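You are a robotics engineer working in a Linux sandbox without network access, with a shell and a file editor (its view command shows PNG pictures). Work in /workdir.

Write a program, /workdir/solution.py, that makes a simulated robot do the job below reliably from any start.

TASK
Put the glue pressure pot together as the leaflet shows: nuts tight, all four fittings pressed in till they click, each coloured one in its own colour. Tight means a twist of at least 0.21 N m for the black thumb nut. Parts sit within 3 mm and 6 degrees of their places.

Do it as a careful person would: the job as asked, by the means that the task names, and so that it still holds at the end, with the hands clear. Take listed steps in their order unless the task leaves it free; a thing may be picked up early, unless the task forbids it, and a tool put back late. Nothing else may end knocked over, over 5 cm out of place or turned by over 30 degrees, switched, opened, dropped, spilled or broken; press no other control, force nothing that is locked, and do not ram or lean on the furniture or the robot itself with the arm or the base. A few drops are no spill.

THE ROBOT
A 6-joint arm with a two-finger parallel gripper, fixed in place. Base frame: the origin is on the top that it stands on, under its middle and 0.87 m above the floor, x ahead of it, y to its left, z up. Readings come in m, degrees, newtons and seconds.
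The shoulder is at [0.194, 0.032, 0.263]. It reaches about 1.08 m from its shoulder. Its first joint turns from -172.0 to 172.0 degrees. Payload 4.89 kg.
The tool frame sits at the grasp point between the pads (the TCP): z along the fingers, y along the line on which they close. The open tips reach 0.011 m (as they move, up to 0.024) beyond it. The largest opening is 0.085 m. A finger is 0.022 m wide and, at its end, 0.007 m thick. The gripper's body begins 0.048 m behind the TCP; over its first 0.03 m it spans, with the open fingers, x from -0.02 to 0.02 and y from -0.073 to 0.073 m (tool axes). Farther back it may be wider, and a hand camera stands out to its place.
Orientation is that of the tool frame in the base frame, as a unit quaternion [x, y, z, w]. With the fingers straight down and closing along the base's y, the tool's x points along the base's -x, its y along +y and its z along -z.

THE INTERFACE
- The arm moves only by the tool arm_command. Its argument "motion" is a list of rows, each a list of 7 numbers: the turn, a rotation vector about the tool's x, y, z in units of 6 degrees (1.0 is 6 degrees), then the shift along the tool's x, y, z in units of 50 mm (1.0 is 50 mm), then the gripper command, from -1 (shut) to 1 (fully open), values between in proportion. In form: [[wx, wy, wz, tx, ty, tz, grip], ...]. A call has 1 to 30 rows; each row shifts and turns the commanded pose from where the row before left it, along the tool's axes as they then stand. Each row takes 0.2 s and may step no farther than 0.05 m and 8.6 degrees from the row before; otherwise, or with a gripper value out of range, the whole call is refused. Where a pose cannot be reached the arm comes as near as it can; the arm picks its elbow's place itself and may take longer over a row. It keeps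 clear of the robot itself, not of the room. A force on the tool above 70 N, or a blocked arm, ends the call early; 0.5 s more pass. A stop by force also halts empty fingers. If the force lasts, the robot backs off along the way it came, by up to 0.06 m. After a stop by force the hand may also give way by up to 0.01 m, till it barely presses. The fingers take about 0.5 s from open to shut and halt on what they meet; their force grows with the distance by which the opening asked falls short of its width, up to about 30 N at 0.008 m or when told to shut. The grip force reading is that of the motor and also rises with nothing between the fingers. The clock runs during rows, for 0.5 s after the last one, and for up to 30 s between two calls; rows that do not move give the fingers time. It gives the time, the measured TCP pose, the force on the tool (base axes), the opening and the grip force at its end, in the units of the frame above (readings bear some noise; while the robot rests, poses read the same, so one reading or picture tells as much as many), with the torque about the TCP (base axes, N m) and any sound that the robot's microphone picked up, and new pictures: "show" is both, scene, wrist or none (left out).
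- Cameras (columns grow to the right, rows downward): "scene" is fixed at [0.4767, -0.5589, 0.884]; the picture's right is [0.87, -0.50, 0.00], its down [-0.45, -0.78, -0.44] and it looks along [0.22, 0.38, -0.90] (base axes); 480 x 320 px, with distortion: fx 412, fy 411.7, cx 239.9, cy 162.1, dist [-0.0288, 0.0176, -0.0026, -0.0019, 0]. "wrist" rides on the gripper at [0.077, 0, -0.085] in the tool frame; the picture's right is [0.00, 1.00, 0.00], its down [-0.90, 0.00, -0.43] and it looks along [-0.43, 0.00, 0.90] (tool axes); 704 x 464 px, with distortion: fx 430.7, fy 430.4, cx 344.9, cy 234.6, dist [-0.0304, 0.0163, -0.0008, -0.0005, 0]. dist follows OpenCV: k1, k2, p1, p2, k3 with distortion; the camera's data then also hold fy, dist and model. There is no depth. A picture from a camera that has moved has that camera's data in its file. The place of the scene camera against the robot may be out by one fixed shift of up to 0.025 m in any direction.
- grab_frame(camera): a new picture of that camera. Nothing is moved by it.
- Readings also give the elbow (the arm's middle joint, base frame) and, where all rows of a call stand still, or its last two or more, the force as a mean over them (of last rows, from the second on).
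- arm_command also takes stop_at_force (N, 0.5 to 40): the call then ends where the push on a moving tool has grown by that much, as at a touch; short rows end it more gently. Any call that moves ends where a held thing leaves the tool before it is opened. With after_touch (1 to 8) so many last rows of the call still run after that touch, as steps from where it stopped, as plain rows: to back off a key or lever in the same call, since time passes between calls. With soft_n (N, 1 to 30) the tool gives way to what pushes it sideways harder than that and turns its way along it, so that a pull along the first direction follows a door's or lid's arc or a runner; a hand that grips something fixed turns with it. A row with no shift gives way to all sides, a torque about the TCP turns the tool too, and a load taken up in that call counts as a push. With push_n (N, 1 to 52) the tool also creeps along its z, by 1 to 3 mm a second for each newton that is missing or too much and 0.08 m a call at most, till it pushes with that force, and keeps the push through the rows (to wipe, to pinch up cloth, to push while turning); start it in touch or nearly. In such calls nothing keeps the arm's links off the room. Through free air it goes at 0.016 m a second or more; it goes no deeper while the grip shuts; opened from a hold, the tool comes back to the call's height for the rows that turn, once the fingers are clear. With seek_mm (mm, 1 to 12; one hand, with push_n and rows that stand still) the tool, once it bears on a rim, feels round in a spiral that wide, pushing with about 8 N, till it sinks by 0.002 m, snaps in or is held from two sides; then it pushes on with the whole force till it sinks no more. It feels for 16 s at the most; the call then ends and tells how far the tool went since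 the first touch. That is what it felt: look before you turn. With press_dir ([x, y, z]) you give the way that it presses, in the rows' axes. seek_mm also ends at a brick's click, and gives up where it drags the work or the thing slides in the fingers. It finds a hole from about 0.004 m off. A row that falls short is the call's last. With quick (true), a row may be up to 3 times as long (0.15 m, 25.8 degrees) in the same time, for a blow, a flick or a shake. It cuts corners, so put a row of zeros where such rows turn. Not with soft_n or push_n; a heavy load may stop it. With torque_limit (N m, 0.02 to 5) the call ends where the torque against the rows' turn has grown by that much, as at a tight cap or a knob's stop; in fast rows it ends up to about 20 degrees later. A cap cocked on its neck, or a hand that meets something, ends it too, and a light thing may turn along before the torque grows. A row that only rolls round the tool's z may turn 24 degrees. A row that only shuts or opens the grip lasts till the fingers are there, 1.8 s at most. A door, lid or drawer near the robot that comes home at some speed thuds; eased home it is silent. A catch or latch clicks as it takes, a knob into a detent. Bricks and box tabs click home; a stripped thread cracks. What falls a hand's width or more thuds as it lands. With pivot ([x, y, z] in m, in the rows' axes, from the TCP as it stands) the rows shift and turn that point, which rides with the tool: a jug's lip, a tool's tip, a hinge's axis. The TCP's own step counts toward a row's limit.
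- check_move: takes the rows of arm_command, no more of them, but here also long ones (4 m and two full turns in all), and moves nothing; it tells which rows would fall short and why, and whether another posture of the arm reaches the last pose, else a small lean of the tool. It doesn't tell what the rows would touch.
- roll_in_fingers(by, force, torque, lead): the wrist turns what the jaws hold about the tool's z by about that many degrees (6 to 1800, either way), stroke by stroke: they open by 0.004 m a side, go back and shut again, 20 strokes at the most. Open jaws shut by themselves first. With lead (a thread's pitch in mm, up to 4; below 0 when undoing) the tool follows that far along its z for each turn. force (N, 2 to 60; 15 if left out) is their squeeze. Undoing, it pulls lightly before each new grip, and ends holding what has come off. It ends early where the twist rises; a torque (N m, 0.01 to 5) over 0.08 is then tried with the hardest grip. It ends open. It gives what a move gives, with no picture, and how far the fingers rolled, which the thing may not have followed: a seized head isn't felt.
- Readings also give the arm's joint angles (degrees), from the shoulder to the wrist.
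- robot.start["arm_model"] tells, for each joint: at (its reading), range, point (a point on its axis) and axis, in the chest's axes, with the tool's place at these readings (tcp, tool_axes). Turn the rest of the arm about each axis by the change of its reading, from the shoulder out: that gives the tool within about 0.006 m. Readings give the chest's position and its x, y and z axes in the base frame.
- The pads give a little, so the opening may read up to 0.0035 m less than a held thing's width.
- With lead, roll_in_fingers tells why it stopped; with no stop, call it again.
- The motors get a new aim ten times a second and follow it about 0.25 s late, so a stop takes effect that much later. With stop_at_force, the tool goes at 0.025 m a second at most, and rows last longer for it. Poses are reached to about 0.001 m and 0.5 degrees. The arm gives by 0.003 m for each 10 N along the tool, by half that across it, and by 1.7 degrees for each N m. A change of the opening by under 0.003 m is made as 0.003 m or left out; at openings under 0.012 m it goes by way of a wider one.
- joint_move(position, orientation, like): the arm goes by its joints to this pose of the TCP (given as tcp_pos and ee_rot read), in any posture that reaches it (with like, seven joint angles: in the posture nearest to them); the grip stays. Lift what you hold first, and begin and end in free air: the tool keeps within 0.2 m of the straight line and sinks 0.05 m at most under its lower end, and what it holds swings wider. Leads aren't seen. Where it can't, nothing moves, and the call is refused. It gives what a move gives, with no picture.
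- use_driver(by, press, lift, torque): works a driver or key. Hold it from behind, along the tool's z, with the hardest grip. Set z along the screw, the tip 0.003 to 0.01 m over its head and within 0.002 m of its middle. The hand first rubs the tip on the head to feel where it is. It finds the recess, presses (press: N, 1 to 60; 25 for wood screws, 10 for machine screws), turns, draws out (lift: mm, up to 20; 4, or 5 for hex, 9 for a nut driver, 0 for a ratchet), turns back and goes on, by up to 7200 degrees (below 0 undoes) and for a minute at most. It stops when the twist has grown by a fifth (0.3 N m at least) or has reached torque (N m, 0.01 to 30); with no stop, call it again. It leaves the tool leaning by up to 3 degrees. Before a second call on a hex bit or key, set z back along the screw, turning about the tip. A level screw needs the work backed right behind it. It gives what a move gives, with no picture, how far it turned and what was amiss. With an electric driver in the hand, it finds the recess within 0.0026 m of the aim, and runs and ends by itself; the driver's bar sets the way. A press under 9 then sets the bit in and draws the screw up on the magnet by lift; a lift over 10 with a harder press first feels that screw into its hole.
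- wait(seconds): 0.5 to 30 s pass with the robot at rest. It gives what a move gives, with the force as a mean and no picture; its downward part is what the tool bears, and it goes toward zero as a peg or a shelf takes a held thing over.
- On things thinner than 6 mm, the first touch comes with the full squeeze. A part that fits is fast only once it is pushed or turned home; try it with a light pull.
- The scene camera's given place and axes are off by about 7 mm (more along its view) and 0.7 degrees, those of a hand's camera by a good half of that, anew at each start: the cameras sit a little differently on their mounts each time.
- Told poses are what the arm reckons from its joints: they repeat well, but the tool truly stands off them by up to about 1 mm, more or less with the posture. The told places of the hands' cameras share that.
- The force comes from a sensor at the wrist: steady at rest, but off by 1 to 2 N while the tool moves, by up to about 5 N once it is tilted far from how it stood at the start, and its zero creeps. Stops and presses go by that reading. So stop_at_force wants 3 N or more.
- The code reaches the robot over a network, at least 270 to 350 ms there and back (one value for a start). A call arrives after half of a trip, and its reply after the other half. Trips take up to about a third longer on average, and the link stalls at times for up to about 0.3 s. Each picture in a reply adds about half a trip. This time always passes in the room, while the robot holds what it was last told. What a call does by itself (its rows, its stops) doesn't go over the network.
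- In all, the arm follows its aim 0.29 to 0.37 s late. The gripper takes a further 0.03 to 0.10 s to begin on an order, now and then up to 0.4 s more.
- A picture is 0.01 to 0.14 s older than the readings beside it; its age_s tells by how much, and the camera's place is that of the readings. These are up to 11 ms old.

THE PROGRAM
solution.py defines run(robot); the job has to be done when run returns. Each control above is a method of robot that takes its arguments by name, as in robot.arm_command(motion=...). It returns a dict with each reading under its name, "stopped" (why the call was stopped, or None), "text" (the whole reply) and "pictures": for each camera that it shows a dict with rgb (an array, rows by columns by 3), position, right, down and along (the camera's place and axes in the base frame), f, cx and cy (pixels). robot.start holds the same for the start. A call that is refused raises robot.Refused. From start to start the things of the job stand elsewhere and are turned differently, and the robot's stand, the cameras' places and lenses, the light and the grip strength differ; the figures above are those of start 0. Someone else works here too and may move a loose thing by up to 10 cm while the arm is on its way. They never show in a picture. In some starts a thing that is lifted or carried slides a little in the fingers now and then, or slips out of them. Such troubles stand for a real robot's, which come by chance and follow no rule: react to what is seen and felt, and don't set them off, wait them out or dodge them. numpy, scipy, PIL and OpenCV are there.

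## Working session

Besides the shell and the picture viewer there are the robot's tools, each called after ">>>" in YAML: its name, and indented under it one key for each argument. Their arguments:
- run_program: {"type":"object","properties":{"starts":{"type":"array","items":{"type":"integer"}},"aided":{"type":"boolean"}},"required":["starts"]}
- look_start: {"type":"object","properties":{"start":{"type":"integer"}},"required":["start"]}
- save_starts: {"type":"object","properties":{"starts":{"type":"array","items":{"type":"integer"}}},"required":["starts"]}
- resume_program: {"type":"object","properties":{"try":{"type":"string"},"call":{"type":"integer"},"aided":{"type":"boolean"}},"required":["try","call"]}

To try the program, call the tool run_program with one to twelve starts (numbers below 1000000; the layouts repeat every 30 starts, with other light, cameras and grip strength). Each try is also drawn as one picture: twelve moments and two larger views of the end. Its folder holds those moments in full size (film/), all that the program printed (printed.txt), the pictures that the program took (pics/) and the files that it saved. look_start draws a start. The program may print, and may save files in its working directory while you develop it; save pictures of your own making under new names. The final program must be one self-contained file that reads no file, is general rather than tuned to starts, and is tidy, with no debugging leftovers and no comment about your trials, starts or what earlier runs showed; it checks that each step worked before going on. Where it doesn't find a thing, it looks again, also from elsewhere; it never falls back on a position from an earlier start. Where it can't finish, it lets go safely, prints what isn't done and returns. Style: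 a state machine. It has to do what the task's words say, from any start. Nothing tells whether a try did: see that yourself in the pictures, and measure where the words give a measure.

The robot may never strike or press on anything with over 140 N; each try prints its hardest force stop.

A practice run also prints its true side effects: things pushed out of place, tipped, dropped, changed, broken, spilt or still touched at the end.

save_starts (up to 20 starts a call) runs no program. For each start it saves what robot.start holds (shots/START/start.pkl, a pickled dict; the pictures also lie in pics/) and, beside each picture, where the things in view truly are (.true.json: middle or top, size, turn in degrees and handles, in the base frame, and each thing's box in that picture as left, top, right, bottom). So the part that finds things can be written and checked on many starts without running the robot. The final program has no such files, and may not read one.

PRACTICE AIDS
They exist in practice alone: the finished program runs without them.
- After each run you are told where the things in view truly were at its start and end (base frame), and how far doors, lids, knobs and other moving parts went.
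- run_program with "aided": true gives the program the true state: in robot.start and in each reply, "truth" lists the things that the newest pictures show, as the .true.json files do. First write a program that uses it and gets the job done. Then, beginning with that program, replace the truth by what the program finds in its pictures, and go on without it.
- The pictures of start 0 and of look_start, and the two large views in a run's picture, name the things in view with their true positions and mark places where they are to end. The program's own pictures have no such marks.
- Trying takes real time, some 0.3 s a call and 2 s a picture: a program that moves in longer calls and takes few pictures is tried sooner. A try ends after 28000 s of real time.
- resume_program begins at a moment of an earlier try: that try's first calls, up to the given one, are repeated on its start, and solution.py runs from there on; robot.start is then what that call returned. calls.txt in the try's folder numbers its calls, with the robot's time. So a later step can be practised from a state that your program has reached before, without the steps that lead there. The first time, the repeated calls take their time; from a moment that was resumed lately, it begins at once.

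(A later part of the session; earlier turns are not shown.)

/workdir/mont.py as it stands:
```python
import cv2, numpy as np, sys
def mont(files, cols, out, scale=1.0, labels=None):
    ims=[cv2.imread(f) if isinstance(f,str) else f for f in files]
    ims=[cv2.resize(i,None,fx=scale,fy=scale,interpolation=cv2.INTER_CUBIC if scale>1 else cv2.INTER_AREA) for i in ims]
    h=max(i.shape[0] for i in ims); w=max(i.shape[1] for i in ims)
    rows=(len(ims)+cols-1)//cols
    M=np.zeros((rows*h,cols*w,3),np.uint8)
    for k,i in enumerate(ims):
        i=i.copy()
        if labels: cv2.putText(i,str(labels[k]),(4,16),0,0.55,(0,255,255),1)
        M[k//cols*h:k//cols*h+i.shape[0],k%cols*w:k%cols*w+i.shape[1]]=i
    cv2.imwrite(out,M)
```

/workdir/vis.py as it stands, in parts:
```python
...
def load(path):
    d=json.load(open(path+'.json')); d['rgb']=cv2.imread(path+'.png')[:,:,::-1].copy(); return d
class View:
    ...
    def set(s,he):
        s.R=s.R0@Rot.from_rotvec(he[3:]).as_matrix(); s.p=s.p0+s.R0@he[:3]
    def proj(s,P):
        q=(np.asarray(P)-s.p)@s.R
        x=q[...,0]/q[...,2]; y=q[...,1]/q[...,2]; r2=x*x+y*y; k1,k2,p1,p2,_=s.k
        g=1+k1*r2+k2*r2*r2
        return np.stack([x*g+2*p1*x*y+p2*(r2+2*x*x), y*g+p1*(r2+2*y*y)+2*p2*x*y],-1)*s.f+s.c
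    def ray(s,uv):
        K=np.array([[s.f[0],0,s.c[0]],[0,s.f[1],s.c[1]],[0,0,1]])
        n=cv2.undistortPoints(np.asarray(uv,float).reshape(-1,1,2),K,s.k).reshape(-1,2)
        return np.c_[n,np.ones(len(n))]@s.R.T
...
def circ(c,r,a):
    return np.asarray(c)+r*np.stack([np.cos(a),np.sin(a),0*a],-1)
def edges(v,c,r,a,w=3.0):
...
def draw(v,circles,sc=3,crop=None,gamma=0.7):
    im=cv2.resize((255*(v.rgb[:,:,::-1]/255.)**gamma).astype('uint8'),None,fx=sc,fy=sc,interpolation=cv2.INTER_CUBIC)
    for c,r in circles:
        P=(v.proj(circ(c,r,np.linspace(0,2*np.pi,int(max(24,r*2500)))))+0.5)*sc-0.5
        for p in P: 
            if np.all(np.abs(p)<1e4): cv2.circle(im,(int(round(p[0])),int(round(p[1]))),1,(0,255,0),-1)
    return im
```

View /workdir/tmp/l0.png

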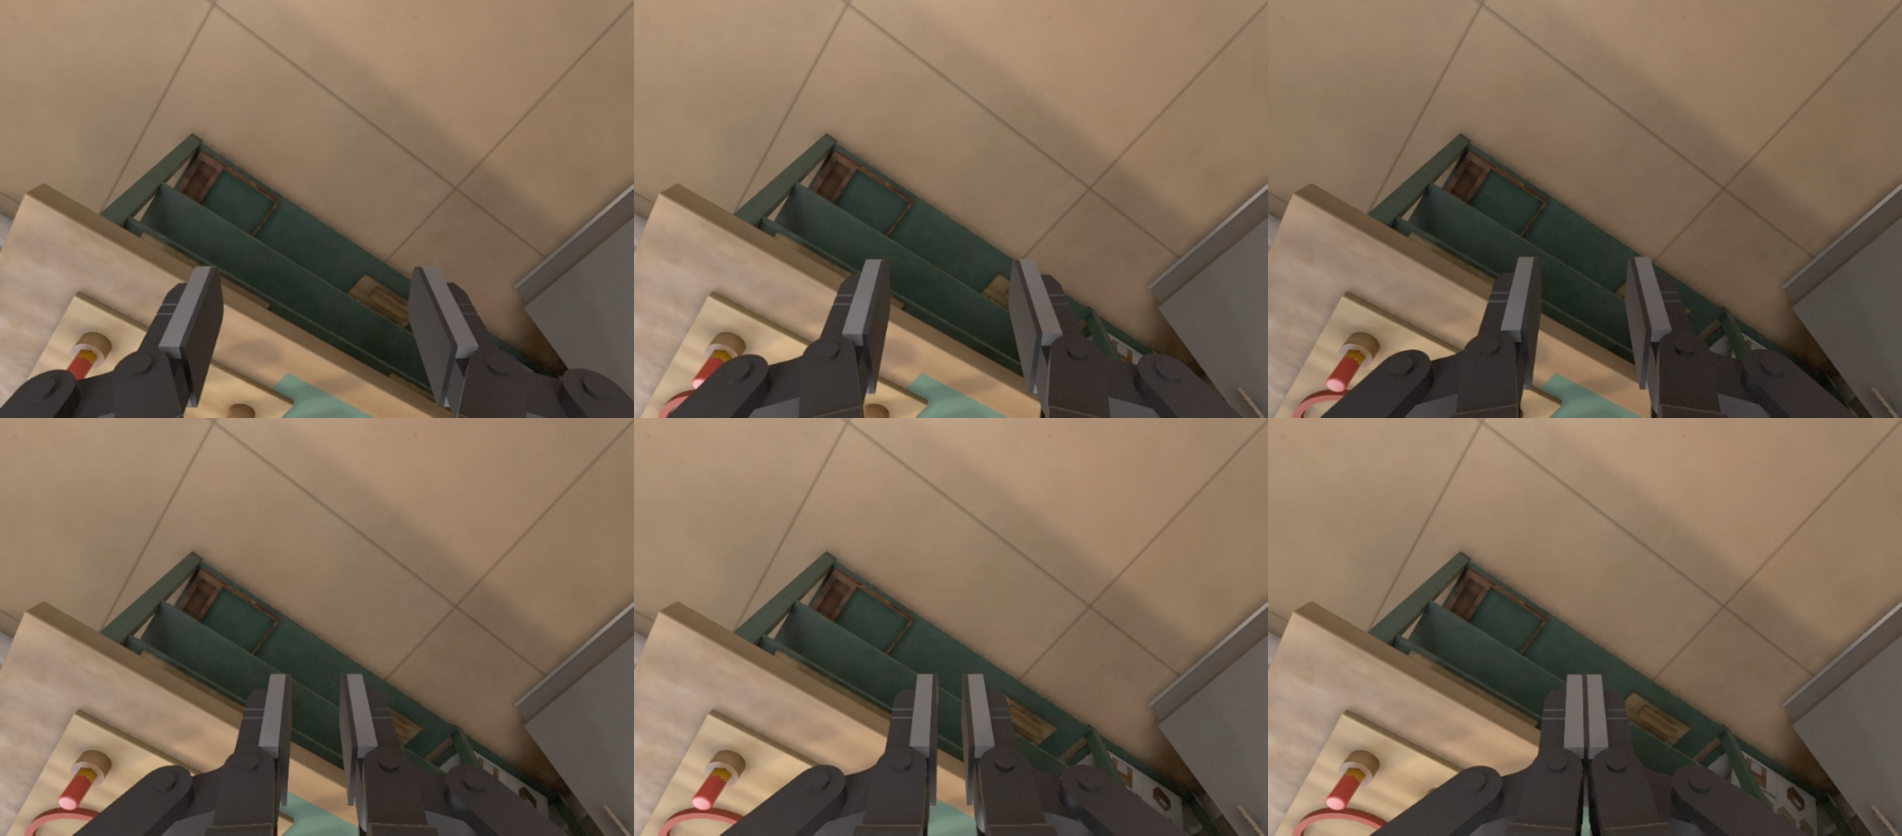

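View /workdir/tmp/l1.png

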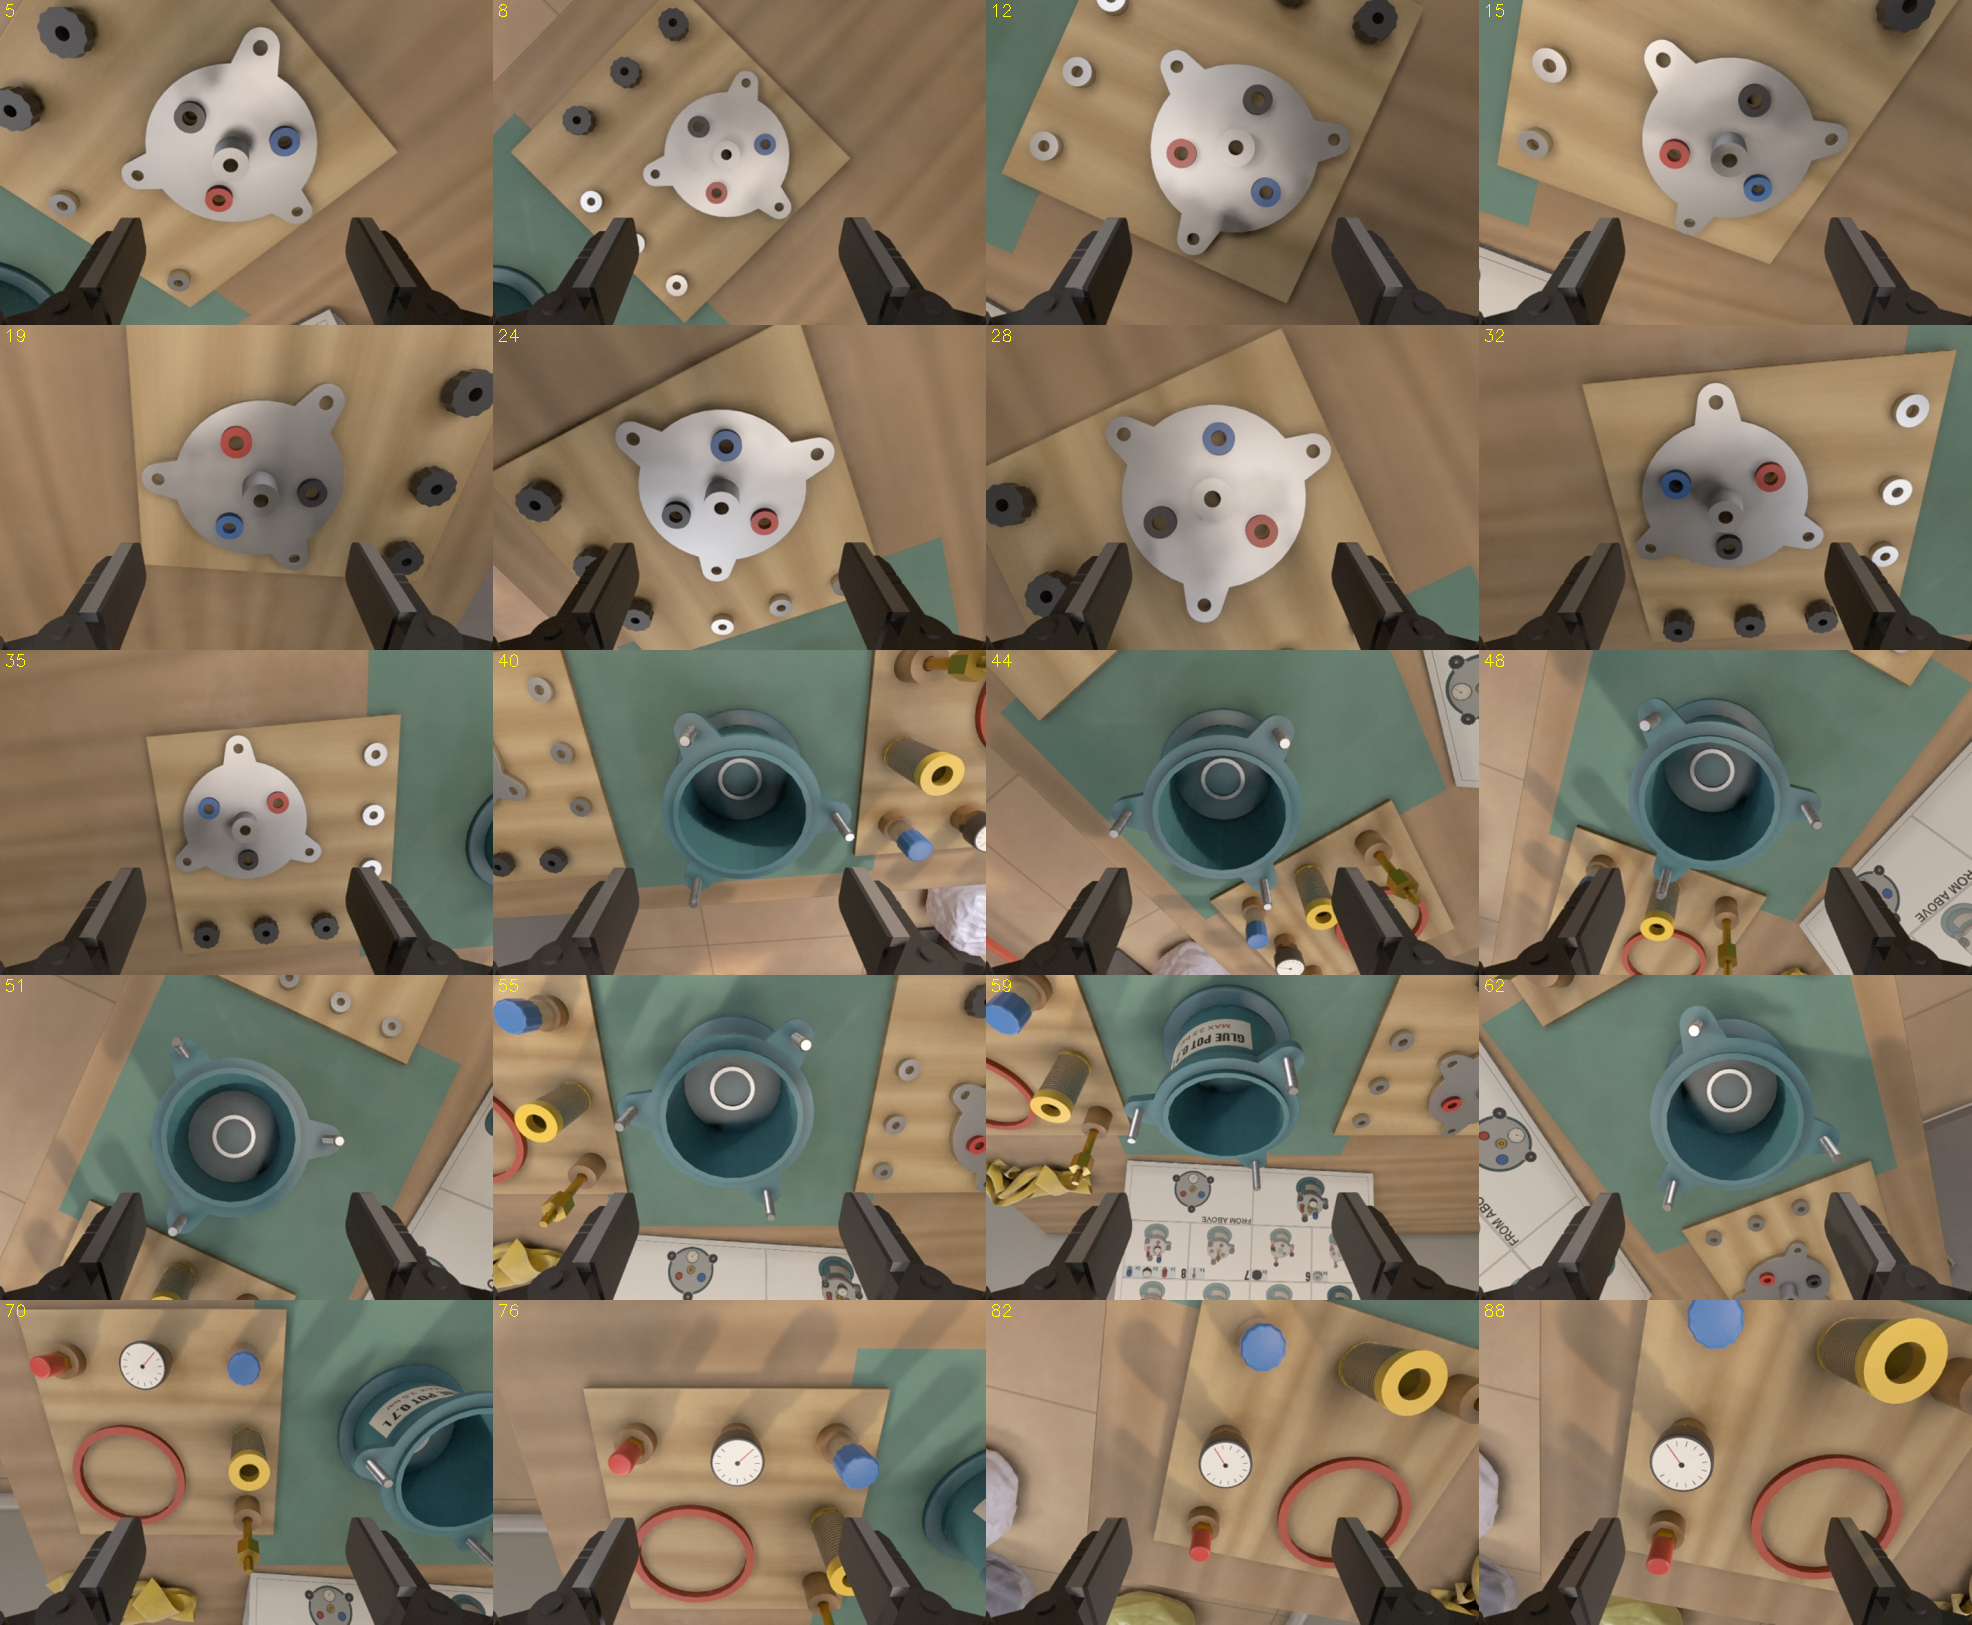

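```bash
cd /workdir; cat > ba_lid.py <<'E'
from vis import *
from mont import mont
ids=[('005',i) for i in (5,8,12,15,19,24,28,32,35)]+[('004',i) for i in (50,54,58)]
Vs=[View(load('runs/%s_start0/pics/%03d_wrist'%k)) for k in ids]
def blob(v,kind):
    r,g,b=[v.img[...,k] for k in range(3)]
    s=(r-g*1.5)/(r+g+b+20) if kind=='r' else (b-r*1.1)/(r+g+b+20)*(b>g*1.1)
    m=(s>0.02).astype('uint8'); n,l,st,c=cv2.connectedComponentsWithStats(m)
    k=1+np.argmax(st[1:,4]); return c[k]
obs=[(blob(v,'r'),blob(v,'b')) for v in Vs]
def pol(c,r,a,z): return np.array([c[0]+r*np.cos(a),c[1]+r*np.sin(a),z])
def f0(x):
    o=[]
    for v,(a,b) in zip(Vs,obs):
        v.set(x[:6]); o+= [v.proj(pol(x[6:8],0.04,x[8]+np.radians(30),x[9]))-a, v.proj(pol(x[6:8],0.04,x[8]+np.radians(150),x[9]))-b]
    return np.concatenate(o)
s=least_squares(f0,[0]*6+[0.544,0.029,-np.pi/4,-0.109],x_scale=0.01,loss='soft_l1'); print(s.x.round(4),np.std(s.fun))
names=['R_plate','R_ear','r_ear','r_hole','R_port','r_port','r_portin','h_port','r_boss','r_bossin','h_boss']
g0=[0.062,0.074,0.012,0.0045,0.04,0.0108,0.0052,0.005,0.0125,0.005,0.022]
def model(x):
    c=x[6:8]; y=x[8]; z=x[9]; G=dict(zip(names,x[10:21])); M=[]
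    A=np.linspace(0,2*np.pi,36,endpoint=False)
    for k in range(3):
        e=y+np.radians(90+120*k); p=y+np.radians(30+120*k)
        M.append((pol(c,0,0,z),G['R_plate'],p+np.linspace(-.7,.7,24),'far'))
        M.append((pol(c,G['R_ear'],e,z),G['r_ear'],e+np.linspace(-1.2,1.2,12),'far'))
        M.append((pol(c,G['R_ear'],e,z),G['r_hole'],A,'all'))
        M.append((pol(c,G['R_port'],p,z+G['h_port']),G['r_port'],A,'far'))
        M.append((pol(c,G['R_port'],p,z+G['h_port']),G['r_portin'],A,'all'))
    M.append((pol(c,0,0,z+G['h_boss']),G['r_boss'],A,'all'))
    M.append((pol(c,0,0,z+G['h_boss']),G['r_bossin'],A,'all'))
    return M
x=np.r_[s.x[:9],s.x[9]-0.004,g0,np.zeros(3*len(Vs))]
def setv(x,i):
    Vs[i].set(x[:6]); Vs[i].p=Vs[i].p+x[21+3*i:24+3*i]
for w in (4,3,2,1.5,1.5):
    E=[]
    for i,v in enumerate(Vs):
        setv(x,i)
        for j,(c,r,a,mode) in enumerate(model(x)):
            P,N,m,ok=edges(v,c,r,a,w)
            if mode=='far':
                d=circ(c,r,a)-v.p; ok&=(np.cos(a)*d[:,0]+np.sin(a)*d[:,1])>-0.01
            E.append((i,j,ok,P[ok],N[ok]))
    def f(x):
        M=model(x); o=[]
        for i in range(len(Vs)): setv(x,i)
        for i,j,ok,P,N in E:
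            c,r,a,_=M[j]; o.append(np.sum((Vs[i].proj(circ(c,r,a[ok]))-P)*N,1))
        return np.r_[np.concatenate(o),x[21:]/0.001]
    s=least_squares(f,x,x_scale=0.001,loss='soft_l1',f_scale=0.3,max_nfev=8); x=s.x
    print(w,'he',(x[:3]*1e3).round(2),np.degrees(x[3:6]).round(3),'pose',x[6:8].round(4),np.degrees(x[8]).round(2),x[9].round(4),'mad',np.median(np.abs(s.fun)).round(3))
print(dict(zip(names,(x[10:21]*1e3).round(2).tolist()))); print((x[21:].reshape(-1,3)*1e3).round(2))
np.save('tmp/he0.npy',x[:6])
mont([draw(Vs[i],[(c,r) for c,r,_,_ in model(x)],3)[100:1100,500:1600] for i in (0,7)],2,'tmp/o.png',scale=0.9)
E
time python3 ba_lid.py
```

```text
[-0.0021 -0.0024 -0.0043 -0.0103  0.0023  0.0022  0.536   0.0197 -0.7867
 -0.1106] 0.21182663467597712
4 he [-2.05 -2.39 -3.69] [-0.59   0.13   0.126] pose [0.5362 0.0197] -45.08 -0.1139 mad 0.148
3 he [-1.98 -2.12 -4.85] [-0.543  0.111  0.013] pose [0.5362 0.0197] -44.98 -0.1141 mad 0.086
2 he [-2.06 -2.11 -5.24] [-0.546  0.129 -0.035] pose [0.5362 0.0196] -44.93 -0.114 mad 0.086
1.5 he [-2.06 -2.12 -5.24] [-0.547  0.129 -0.035] pose [0.5362 0.0196] -44.93 -0.114 mad 0.087
1.5 he [-2.06 -2.12 -5.24] [-0.547  0.129 -0.035] pose [0.5362 0.0196] -44.93 -0.114 mad 0.086
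{'R_plate': 63.74, 'R_ear': 75.9, 'r_ear': 12.35, 'r_hole': 4.74, 'R_port': 39.96, 'r_port': 10.9, 'r_portin': 5.22, 'h_port': 6.13, 'r_boss': 12.96, 'r_bossin': 5.16, 'h_boss': 22.14}
[[ 0.05  0.04 -0.  ]
 [ 0.05 -0.08 -0.02]
 [ 0.09  0.09  0.08]
 [ 0.04 -0.08  0.03]
 [-0.12  0.02  0.03]
 [ 0.15  0.02  0.1 ]
 [-0.06  0.15  0.04]
 [-0.09 -0.   -0.23]
 [ 0.05 -0.04  0.03]
 [ 0.04 -0.06  0.13]
 [-0.13  0.01 -0.13]
 [-0.06 -0.06 -0.1 ]]
real	0m7.829s
user	0m9.450s
sys	0m0.136s
```

View /workdir/tmp/o.png

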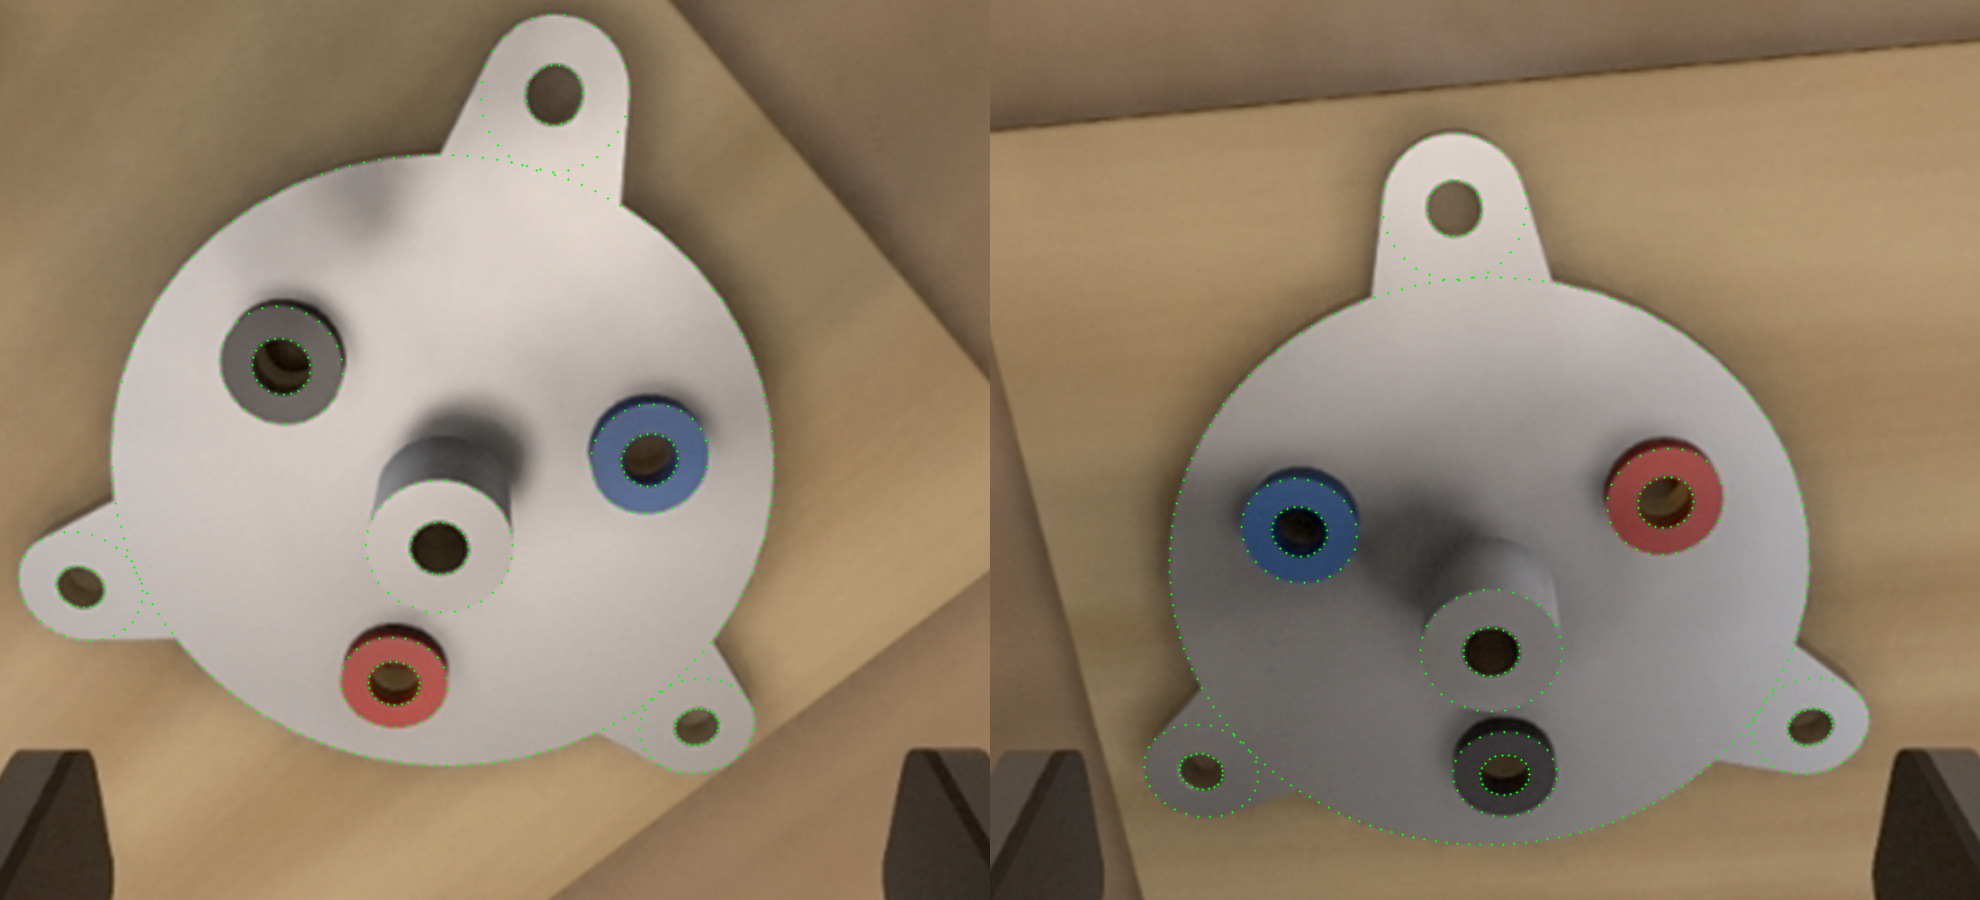

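```bash
cd /workdir; cat > ba_gen.py <<'E'
from vis import *
from mont import mont
he=np.load('tmp/he0.npy')
def VV(ids): return [View(load('runs/%s_start0/pics/%03d_wrist'%k),he) for k in ids]
def fitc(Vs,c,r,mode='all',ws=(4,2.5,1.5,1.5),n=48,name=''):
    x=np.r_[c,r]; a=np.linspace(0,2*np.pi,n,endpoint=False)
    for w in ws:
        E=[]
        for v in Vs:
            P,N,m,ok=edges(v,x[:3],x[3],a,w)
            d=circ(x[:3],x[3],a)-v.p; f=(np.cos(a)*d[:,0]+np.sin(a)*d[:,1])
            if mode=='far': ok&=f>-0.005
            if mode=='near': ok&=f<0.005
            E.append((v,ok,P[ok],N[ok]))
        s=least_squares(lambda x:np.concatenate([np.sum((v.proj(circ(x[:3],x[3],a[ok]))-P)*N,1) for v,ok,P,N in E]),x,x_scale=0.001,loss='cauchy',f_scale=0.3); x=s.x
    print(name,(x*1e3).round(2),'mad',np.median(np.abs(s.fun)).round(2),len(s.fun))
    return x[:3],x[3]
def tri(Vs,uvs):
    A=np.zeros((3,3)); b=np.zeros(3)
    for v,uv in zip(Vs,uvs):
        d=v.ray(uv)[0]; d/=np.linalg.norm(d); M=np.eye(3)-np.outer(d,d); A+=M; b+=M@v.p
    return np.linalg.solve(A,b)
def crop(v,C,c,half,sc=4):
    im=draw(v,C,sc); u=(v.proj(np.array(c))*sc).astype(int); h=half*sc
    im=cv2.copyMakeBorder(im,h,h,h,h,0)
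    return im[u[1]:u[1]+2*h,u[0]:u[0]+2*h]
if __name__=='__main__':
    Vs=VV([('005',i) for i in (40,44,48,51,55,59,62)]+[('004',i) for i in (24,28,31)])
    k=1/0.7
    c=tri([Vs[0],Vs[3],Vs[4]],[[(740-493)*k,(778-650)*k],[234*k,(1136-975)*k],[(732-493)*k,(1088-975)*k]]); print('ring',c)
    s=tri([Vs[0],Vs[3],Vs[4]],[[(684-493)*k,(741-650)*k],[339*k,(1141-975)*k],[(769-493)*k,(1216-975)*k]]); print('stud',s,np.linalg.norm((s-c)[:2]),np.degrees(np.arctan2(*(s-c)[1::-1])))
    C=[]
    V2=[Vs[i] for i in (0,1,2,3,4,6,7,8)]
    C.append(fitc(V2,c,0.024,name='ring out'));C.append(fitc(V2,c,0.019,name='ring in'))
    c=C[0][0]
    C.append(fitc(Vs,[c[0],c[1],-0.024],0.05,ws=(8,5,3,2,1.5),name='lip in'))
    z=C[-1][0][2]
    C.append(fitc(Vs,[c[0],c[1],z],C[-1][1]+0.004,name='lip out'))
    C.append(fitc(Vs,[c[0],c[1],z-0.005],0.0635,'far',ws=(6,4,3,2),name='flange'))
    C.append(fitc(Vs,[c[0],c[1],-0.122],0.05,'far',ws=(8,6,4,3,2),name='floor'))
    a0=np.arctan2(*(s-c)[1::-1])
    for j in range(3):
        a=a0+j*2*np.pi/3
        C.append(fitc(Vs,[c[0]+0.076*np.cos(a),c[1]+0.076*np.sin(a),0.007],0.0033,name='stud',n=20,ws=(3,2,1.5,1.5)))
    mont([crop(Vs[i],C,[c[0],c[1],-0.03],165,3) for i in (0,3,5,9)],2,'tmp/o.png',scale=1)
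E
time python3 ba_gen.py
```

```text
ring [ 0.7265266  -0.23587738 -0.1142408 ]
stud [ 0.75410789 -0.16538024  0.00588249] 0.07570055022382659 68.6325873301317
ring out [ 726.32 -235.92 -110.24   23.07] mad 0.12 384
ring in [ 726.31 -235.96 -110.32   18.94] mad 0.11 384
lip in [ 726.33 -235.91  -20.02   50.12] mad 0.23 479
lip out [ 726.36 -235.9   -20.09   54.46] mad 0.16 421
flange [ 726.44 -235.95  -25.12   63.84] mad 0.18 264
floor [ 726.32 -235.86 -116.1    50.26] mad 0.2 205
stud [ 753.93 -165.01    7.3     3.01] mad 0.19 193
stud [ 651.28 -247.51    7.44    2.99] mad 0.19 184
stud [ 773.98 -295.16    7.41    3.06] mad 0.17 190
real	0m1.069s
user	0m1.149s
sys	0m0.123s
```

View /workdir/tmp/o.png

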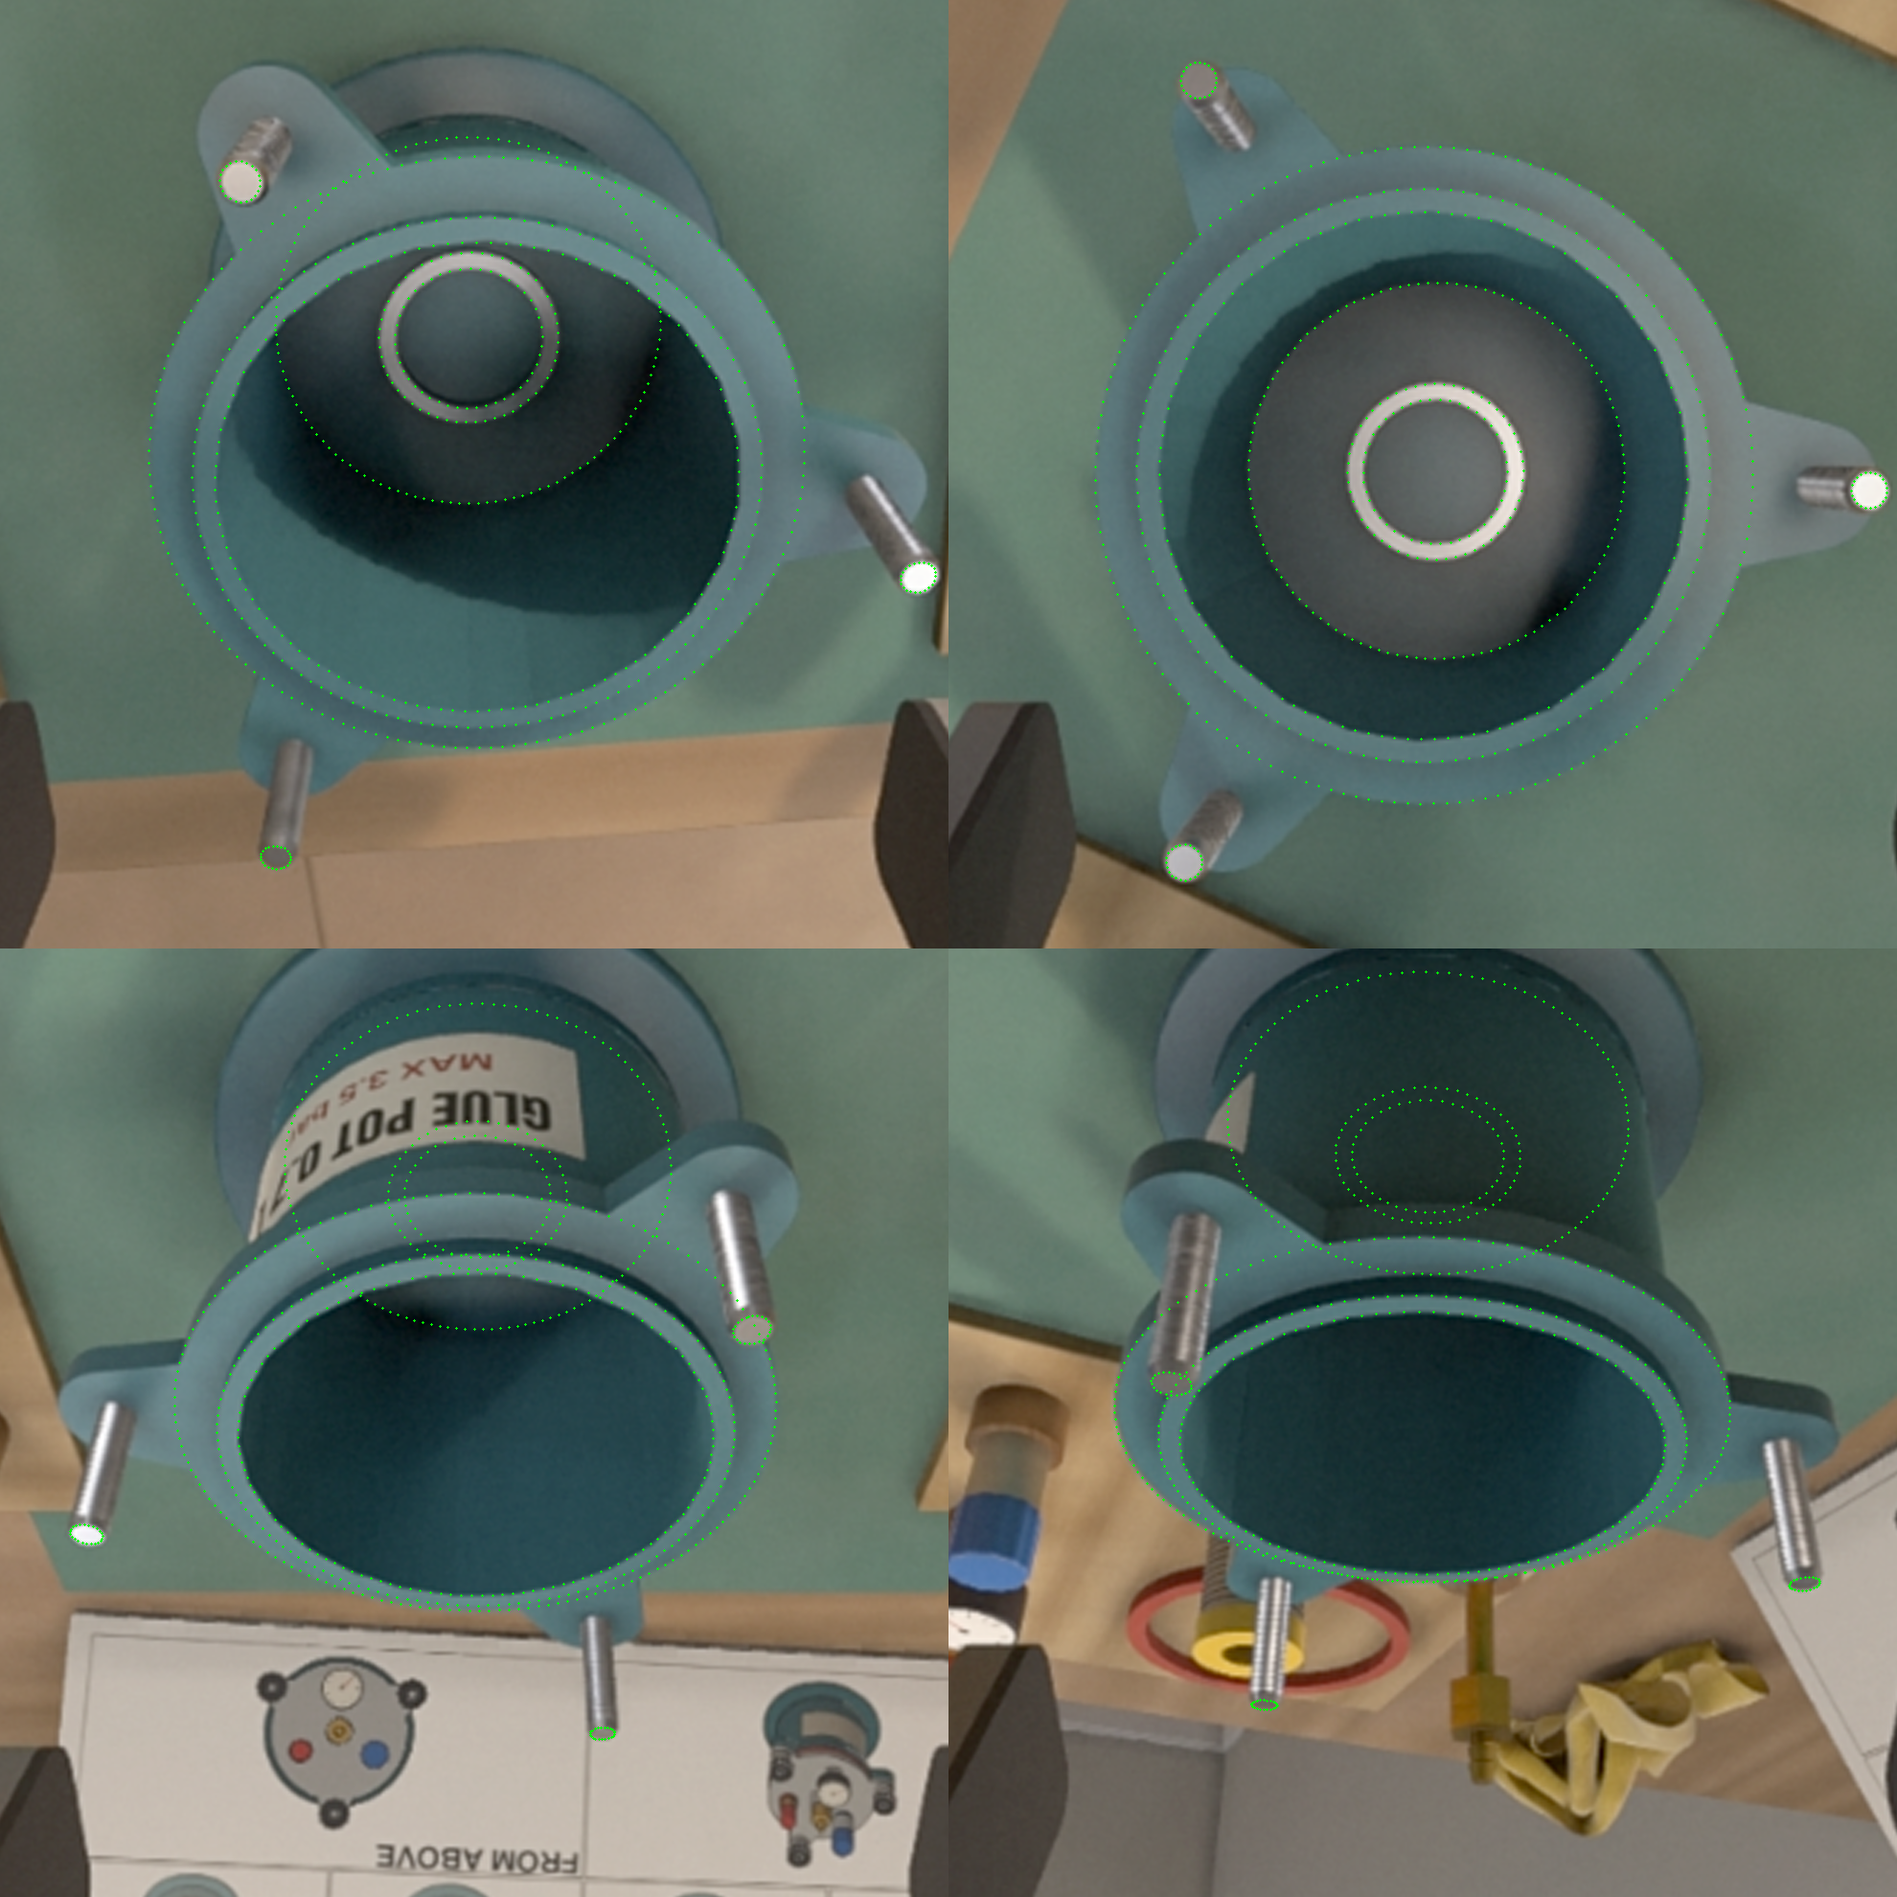

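```bash
cd /workdir; cat > ba2.py <<'E'
from ba_gen import *
C=[]
V=lambda *k: VV([('005',i) if i>0 else ('004',-i) for i in k])
Vs=V(70,82,88,-40,-36,55)
C.append(fitc(Vs,[0.854,-0.348,-0.046],0.018,'far',name='strainer out'))
C.append(fitc(Vs,[0.854,-0.348,-0.046],0.008,name='strainer in'))
Vs=V(70,76,82,88,-40,-36,-44)
C.append(fitc(Vs,[0.982,-0.411,-0.114],0.0635,'far',name='gasket out'))
C.append(fitc(Vs,[0.982,-0.411,-0.114],0.056,'near',name='gasket in'))
C.append(fitc(Vs,[0.858,-0.471,-0.076],0.0185,name='dial'))
C.append(fitc(Vs,[0.858,-0.471,-0.076],0.02,'far',ws=(1.5,1.5),name='gauge out'))
C.append(fitc(V(70,76,82,-40,-36,-44),[0.798,-0.411,-0.06],0.0125,'far',name='blue'))
C.append(fitc(Vs,[0.918,-0.532,-0.072],0.007,'far',name='red'))
Vs=V(5,8,12,15,24,32,35,-50,-54,-58,-61,-65)
C.append(fitc(Vs,[0.628,-0.076,-0.114],0.011,'far',name='washer out'))
C.append(fitc(Vs,[0.628,-0.076,-0.114],0.0043,'near',name='washer in'))
Vs=V(5,8,19,24,32,35,-50,-54,-61,-65)
C.append(fitc(Vs,[0.453,-0.081,-0.105],0.0145,'far',name='nut out'))
C.append(fitc(Vs,[0.453,-0.081,-0.105],0.004,name='nut in'))
# side elevations: rectify onto a vertical plane through the part's axis
def side(v,c,z0=-0.13,z1=-0.005,half=0.028,res=0.00015):
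    d=np.array([c[0],c[1],0])-[v.p[0],v.p[1],0]; d/=np.linalg.norm(d); u=np.array([d[1],-d[0],0])
    s,z=np.meshgrid(np.arange(-half,half,res),np.arange(z1,z0,-res))
    P=np.array([c[0],c[1],0])+s[...,None]*u+z[...,None]*[0,0,1]
    uv=v.proj(P).astype('float32'); im=cv2.remap(v.rgb[:,:,::-1].copy(),uv[...,0],uv[...,1],cv2.INTER_CUBIC)
    im=(255*(im/255.)**0.6).astype('uint8')
    for zz in np.arange(-130,-5,5):
        y=int((z1-zz/1e3)/res); cv2.line(im,(0,y),(im.shape[1] if zz%10==0 and 0 else 14,y),(0,255,255),1)
        if zz%10==0: cv2.putText(im,str(zz),(16,y+4),0,0.4,(0,255,255))
    for ss in range(-25,26,5):
        x=int((ss/1e3+half)/res); cv2.line(im,(x,0),(x,20 if ss%10==0 else 10),(0,255,255),1)
    return im
a,b,c,d=V(-44,-36,-31,-65)
mont([side(a,C[6][0]),side(a,C[4][0]),side(a,C[7][0]),side(b,[0.914,-0.288]),side(b,C[0][0]),side(d,C[10][0]),side(c,[0.914,-0.288]),side(b,C[6][0]),side(a,[0.914,-0.288]),side(b,C[7][0])],5,'tmp/o.png')
E
python3 ba2.py
```

```text
strainer out [ 854.42 -348.05  -46.1    17.98] mad 0.16 159
strainer in [ 854.38 -348.06  -46.09    8.77] mad 0.17 288
gasket out [ 981.63 -411.58 -114.29   63.53] mad 0.14 179
gasket in [ 981.61 -411.61 -114.32   55.19] mad 0.21 138
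dial [ 857.97 -471.81  -75.75   18.09] mad 0.18 336
gauge out [ 857.78 -470.82  -75.91   18.97] mad 0.32 131
blue [ 797.71 -411.75  -60.84   12.89] mad 0.28 164
red [ 918.13 -531.81  -72.92    8.59] mad 0.17 168
washer out [ 628.07  -76.32 -113.89   11.  ] mad 0.18 207
washer in [ 628.08  -76.32 -113.83    4.39] mad 0.17 205
nut out [ 453.58  -81.55 -105.42   14.5 ] mad 0.42 246
nut in [ 453.58  -81.58 -105.17    4.26] mad 0.16 451
```

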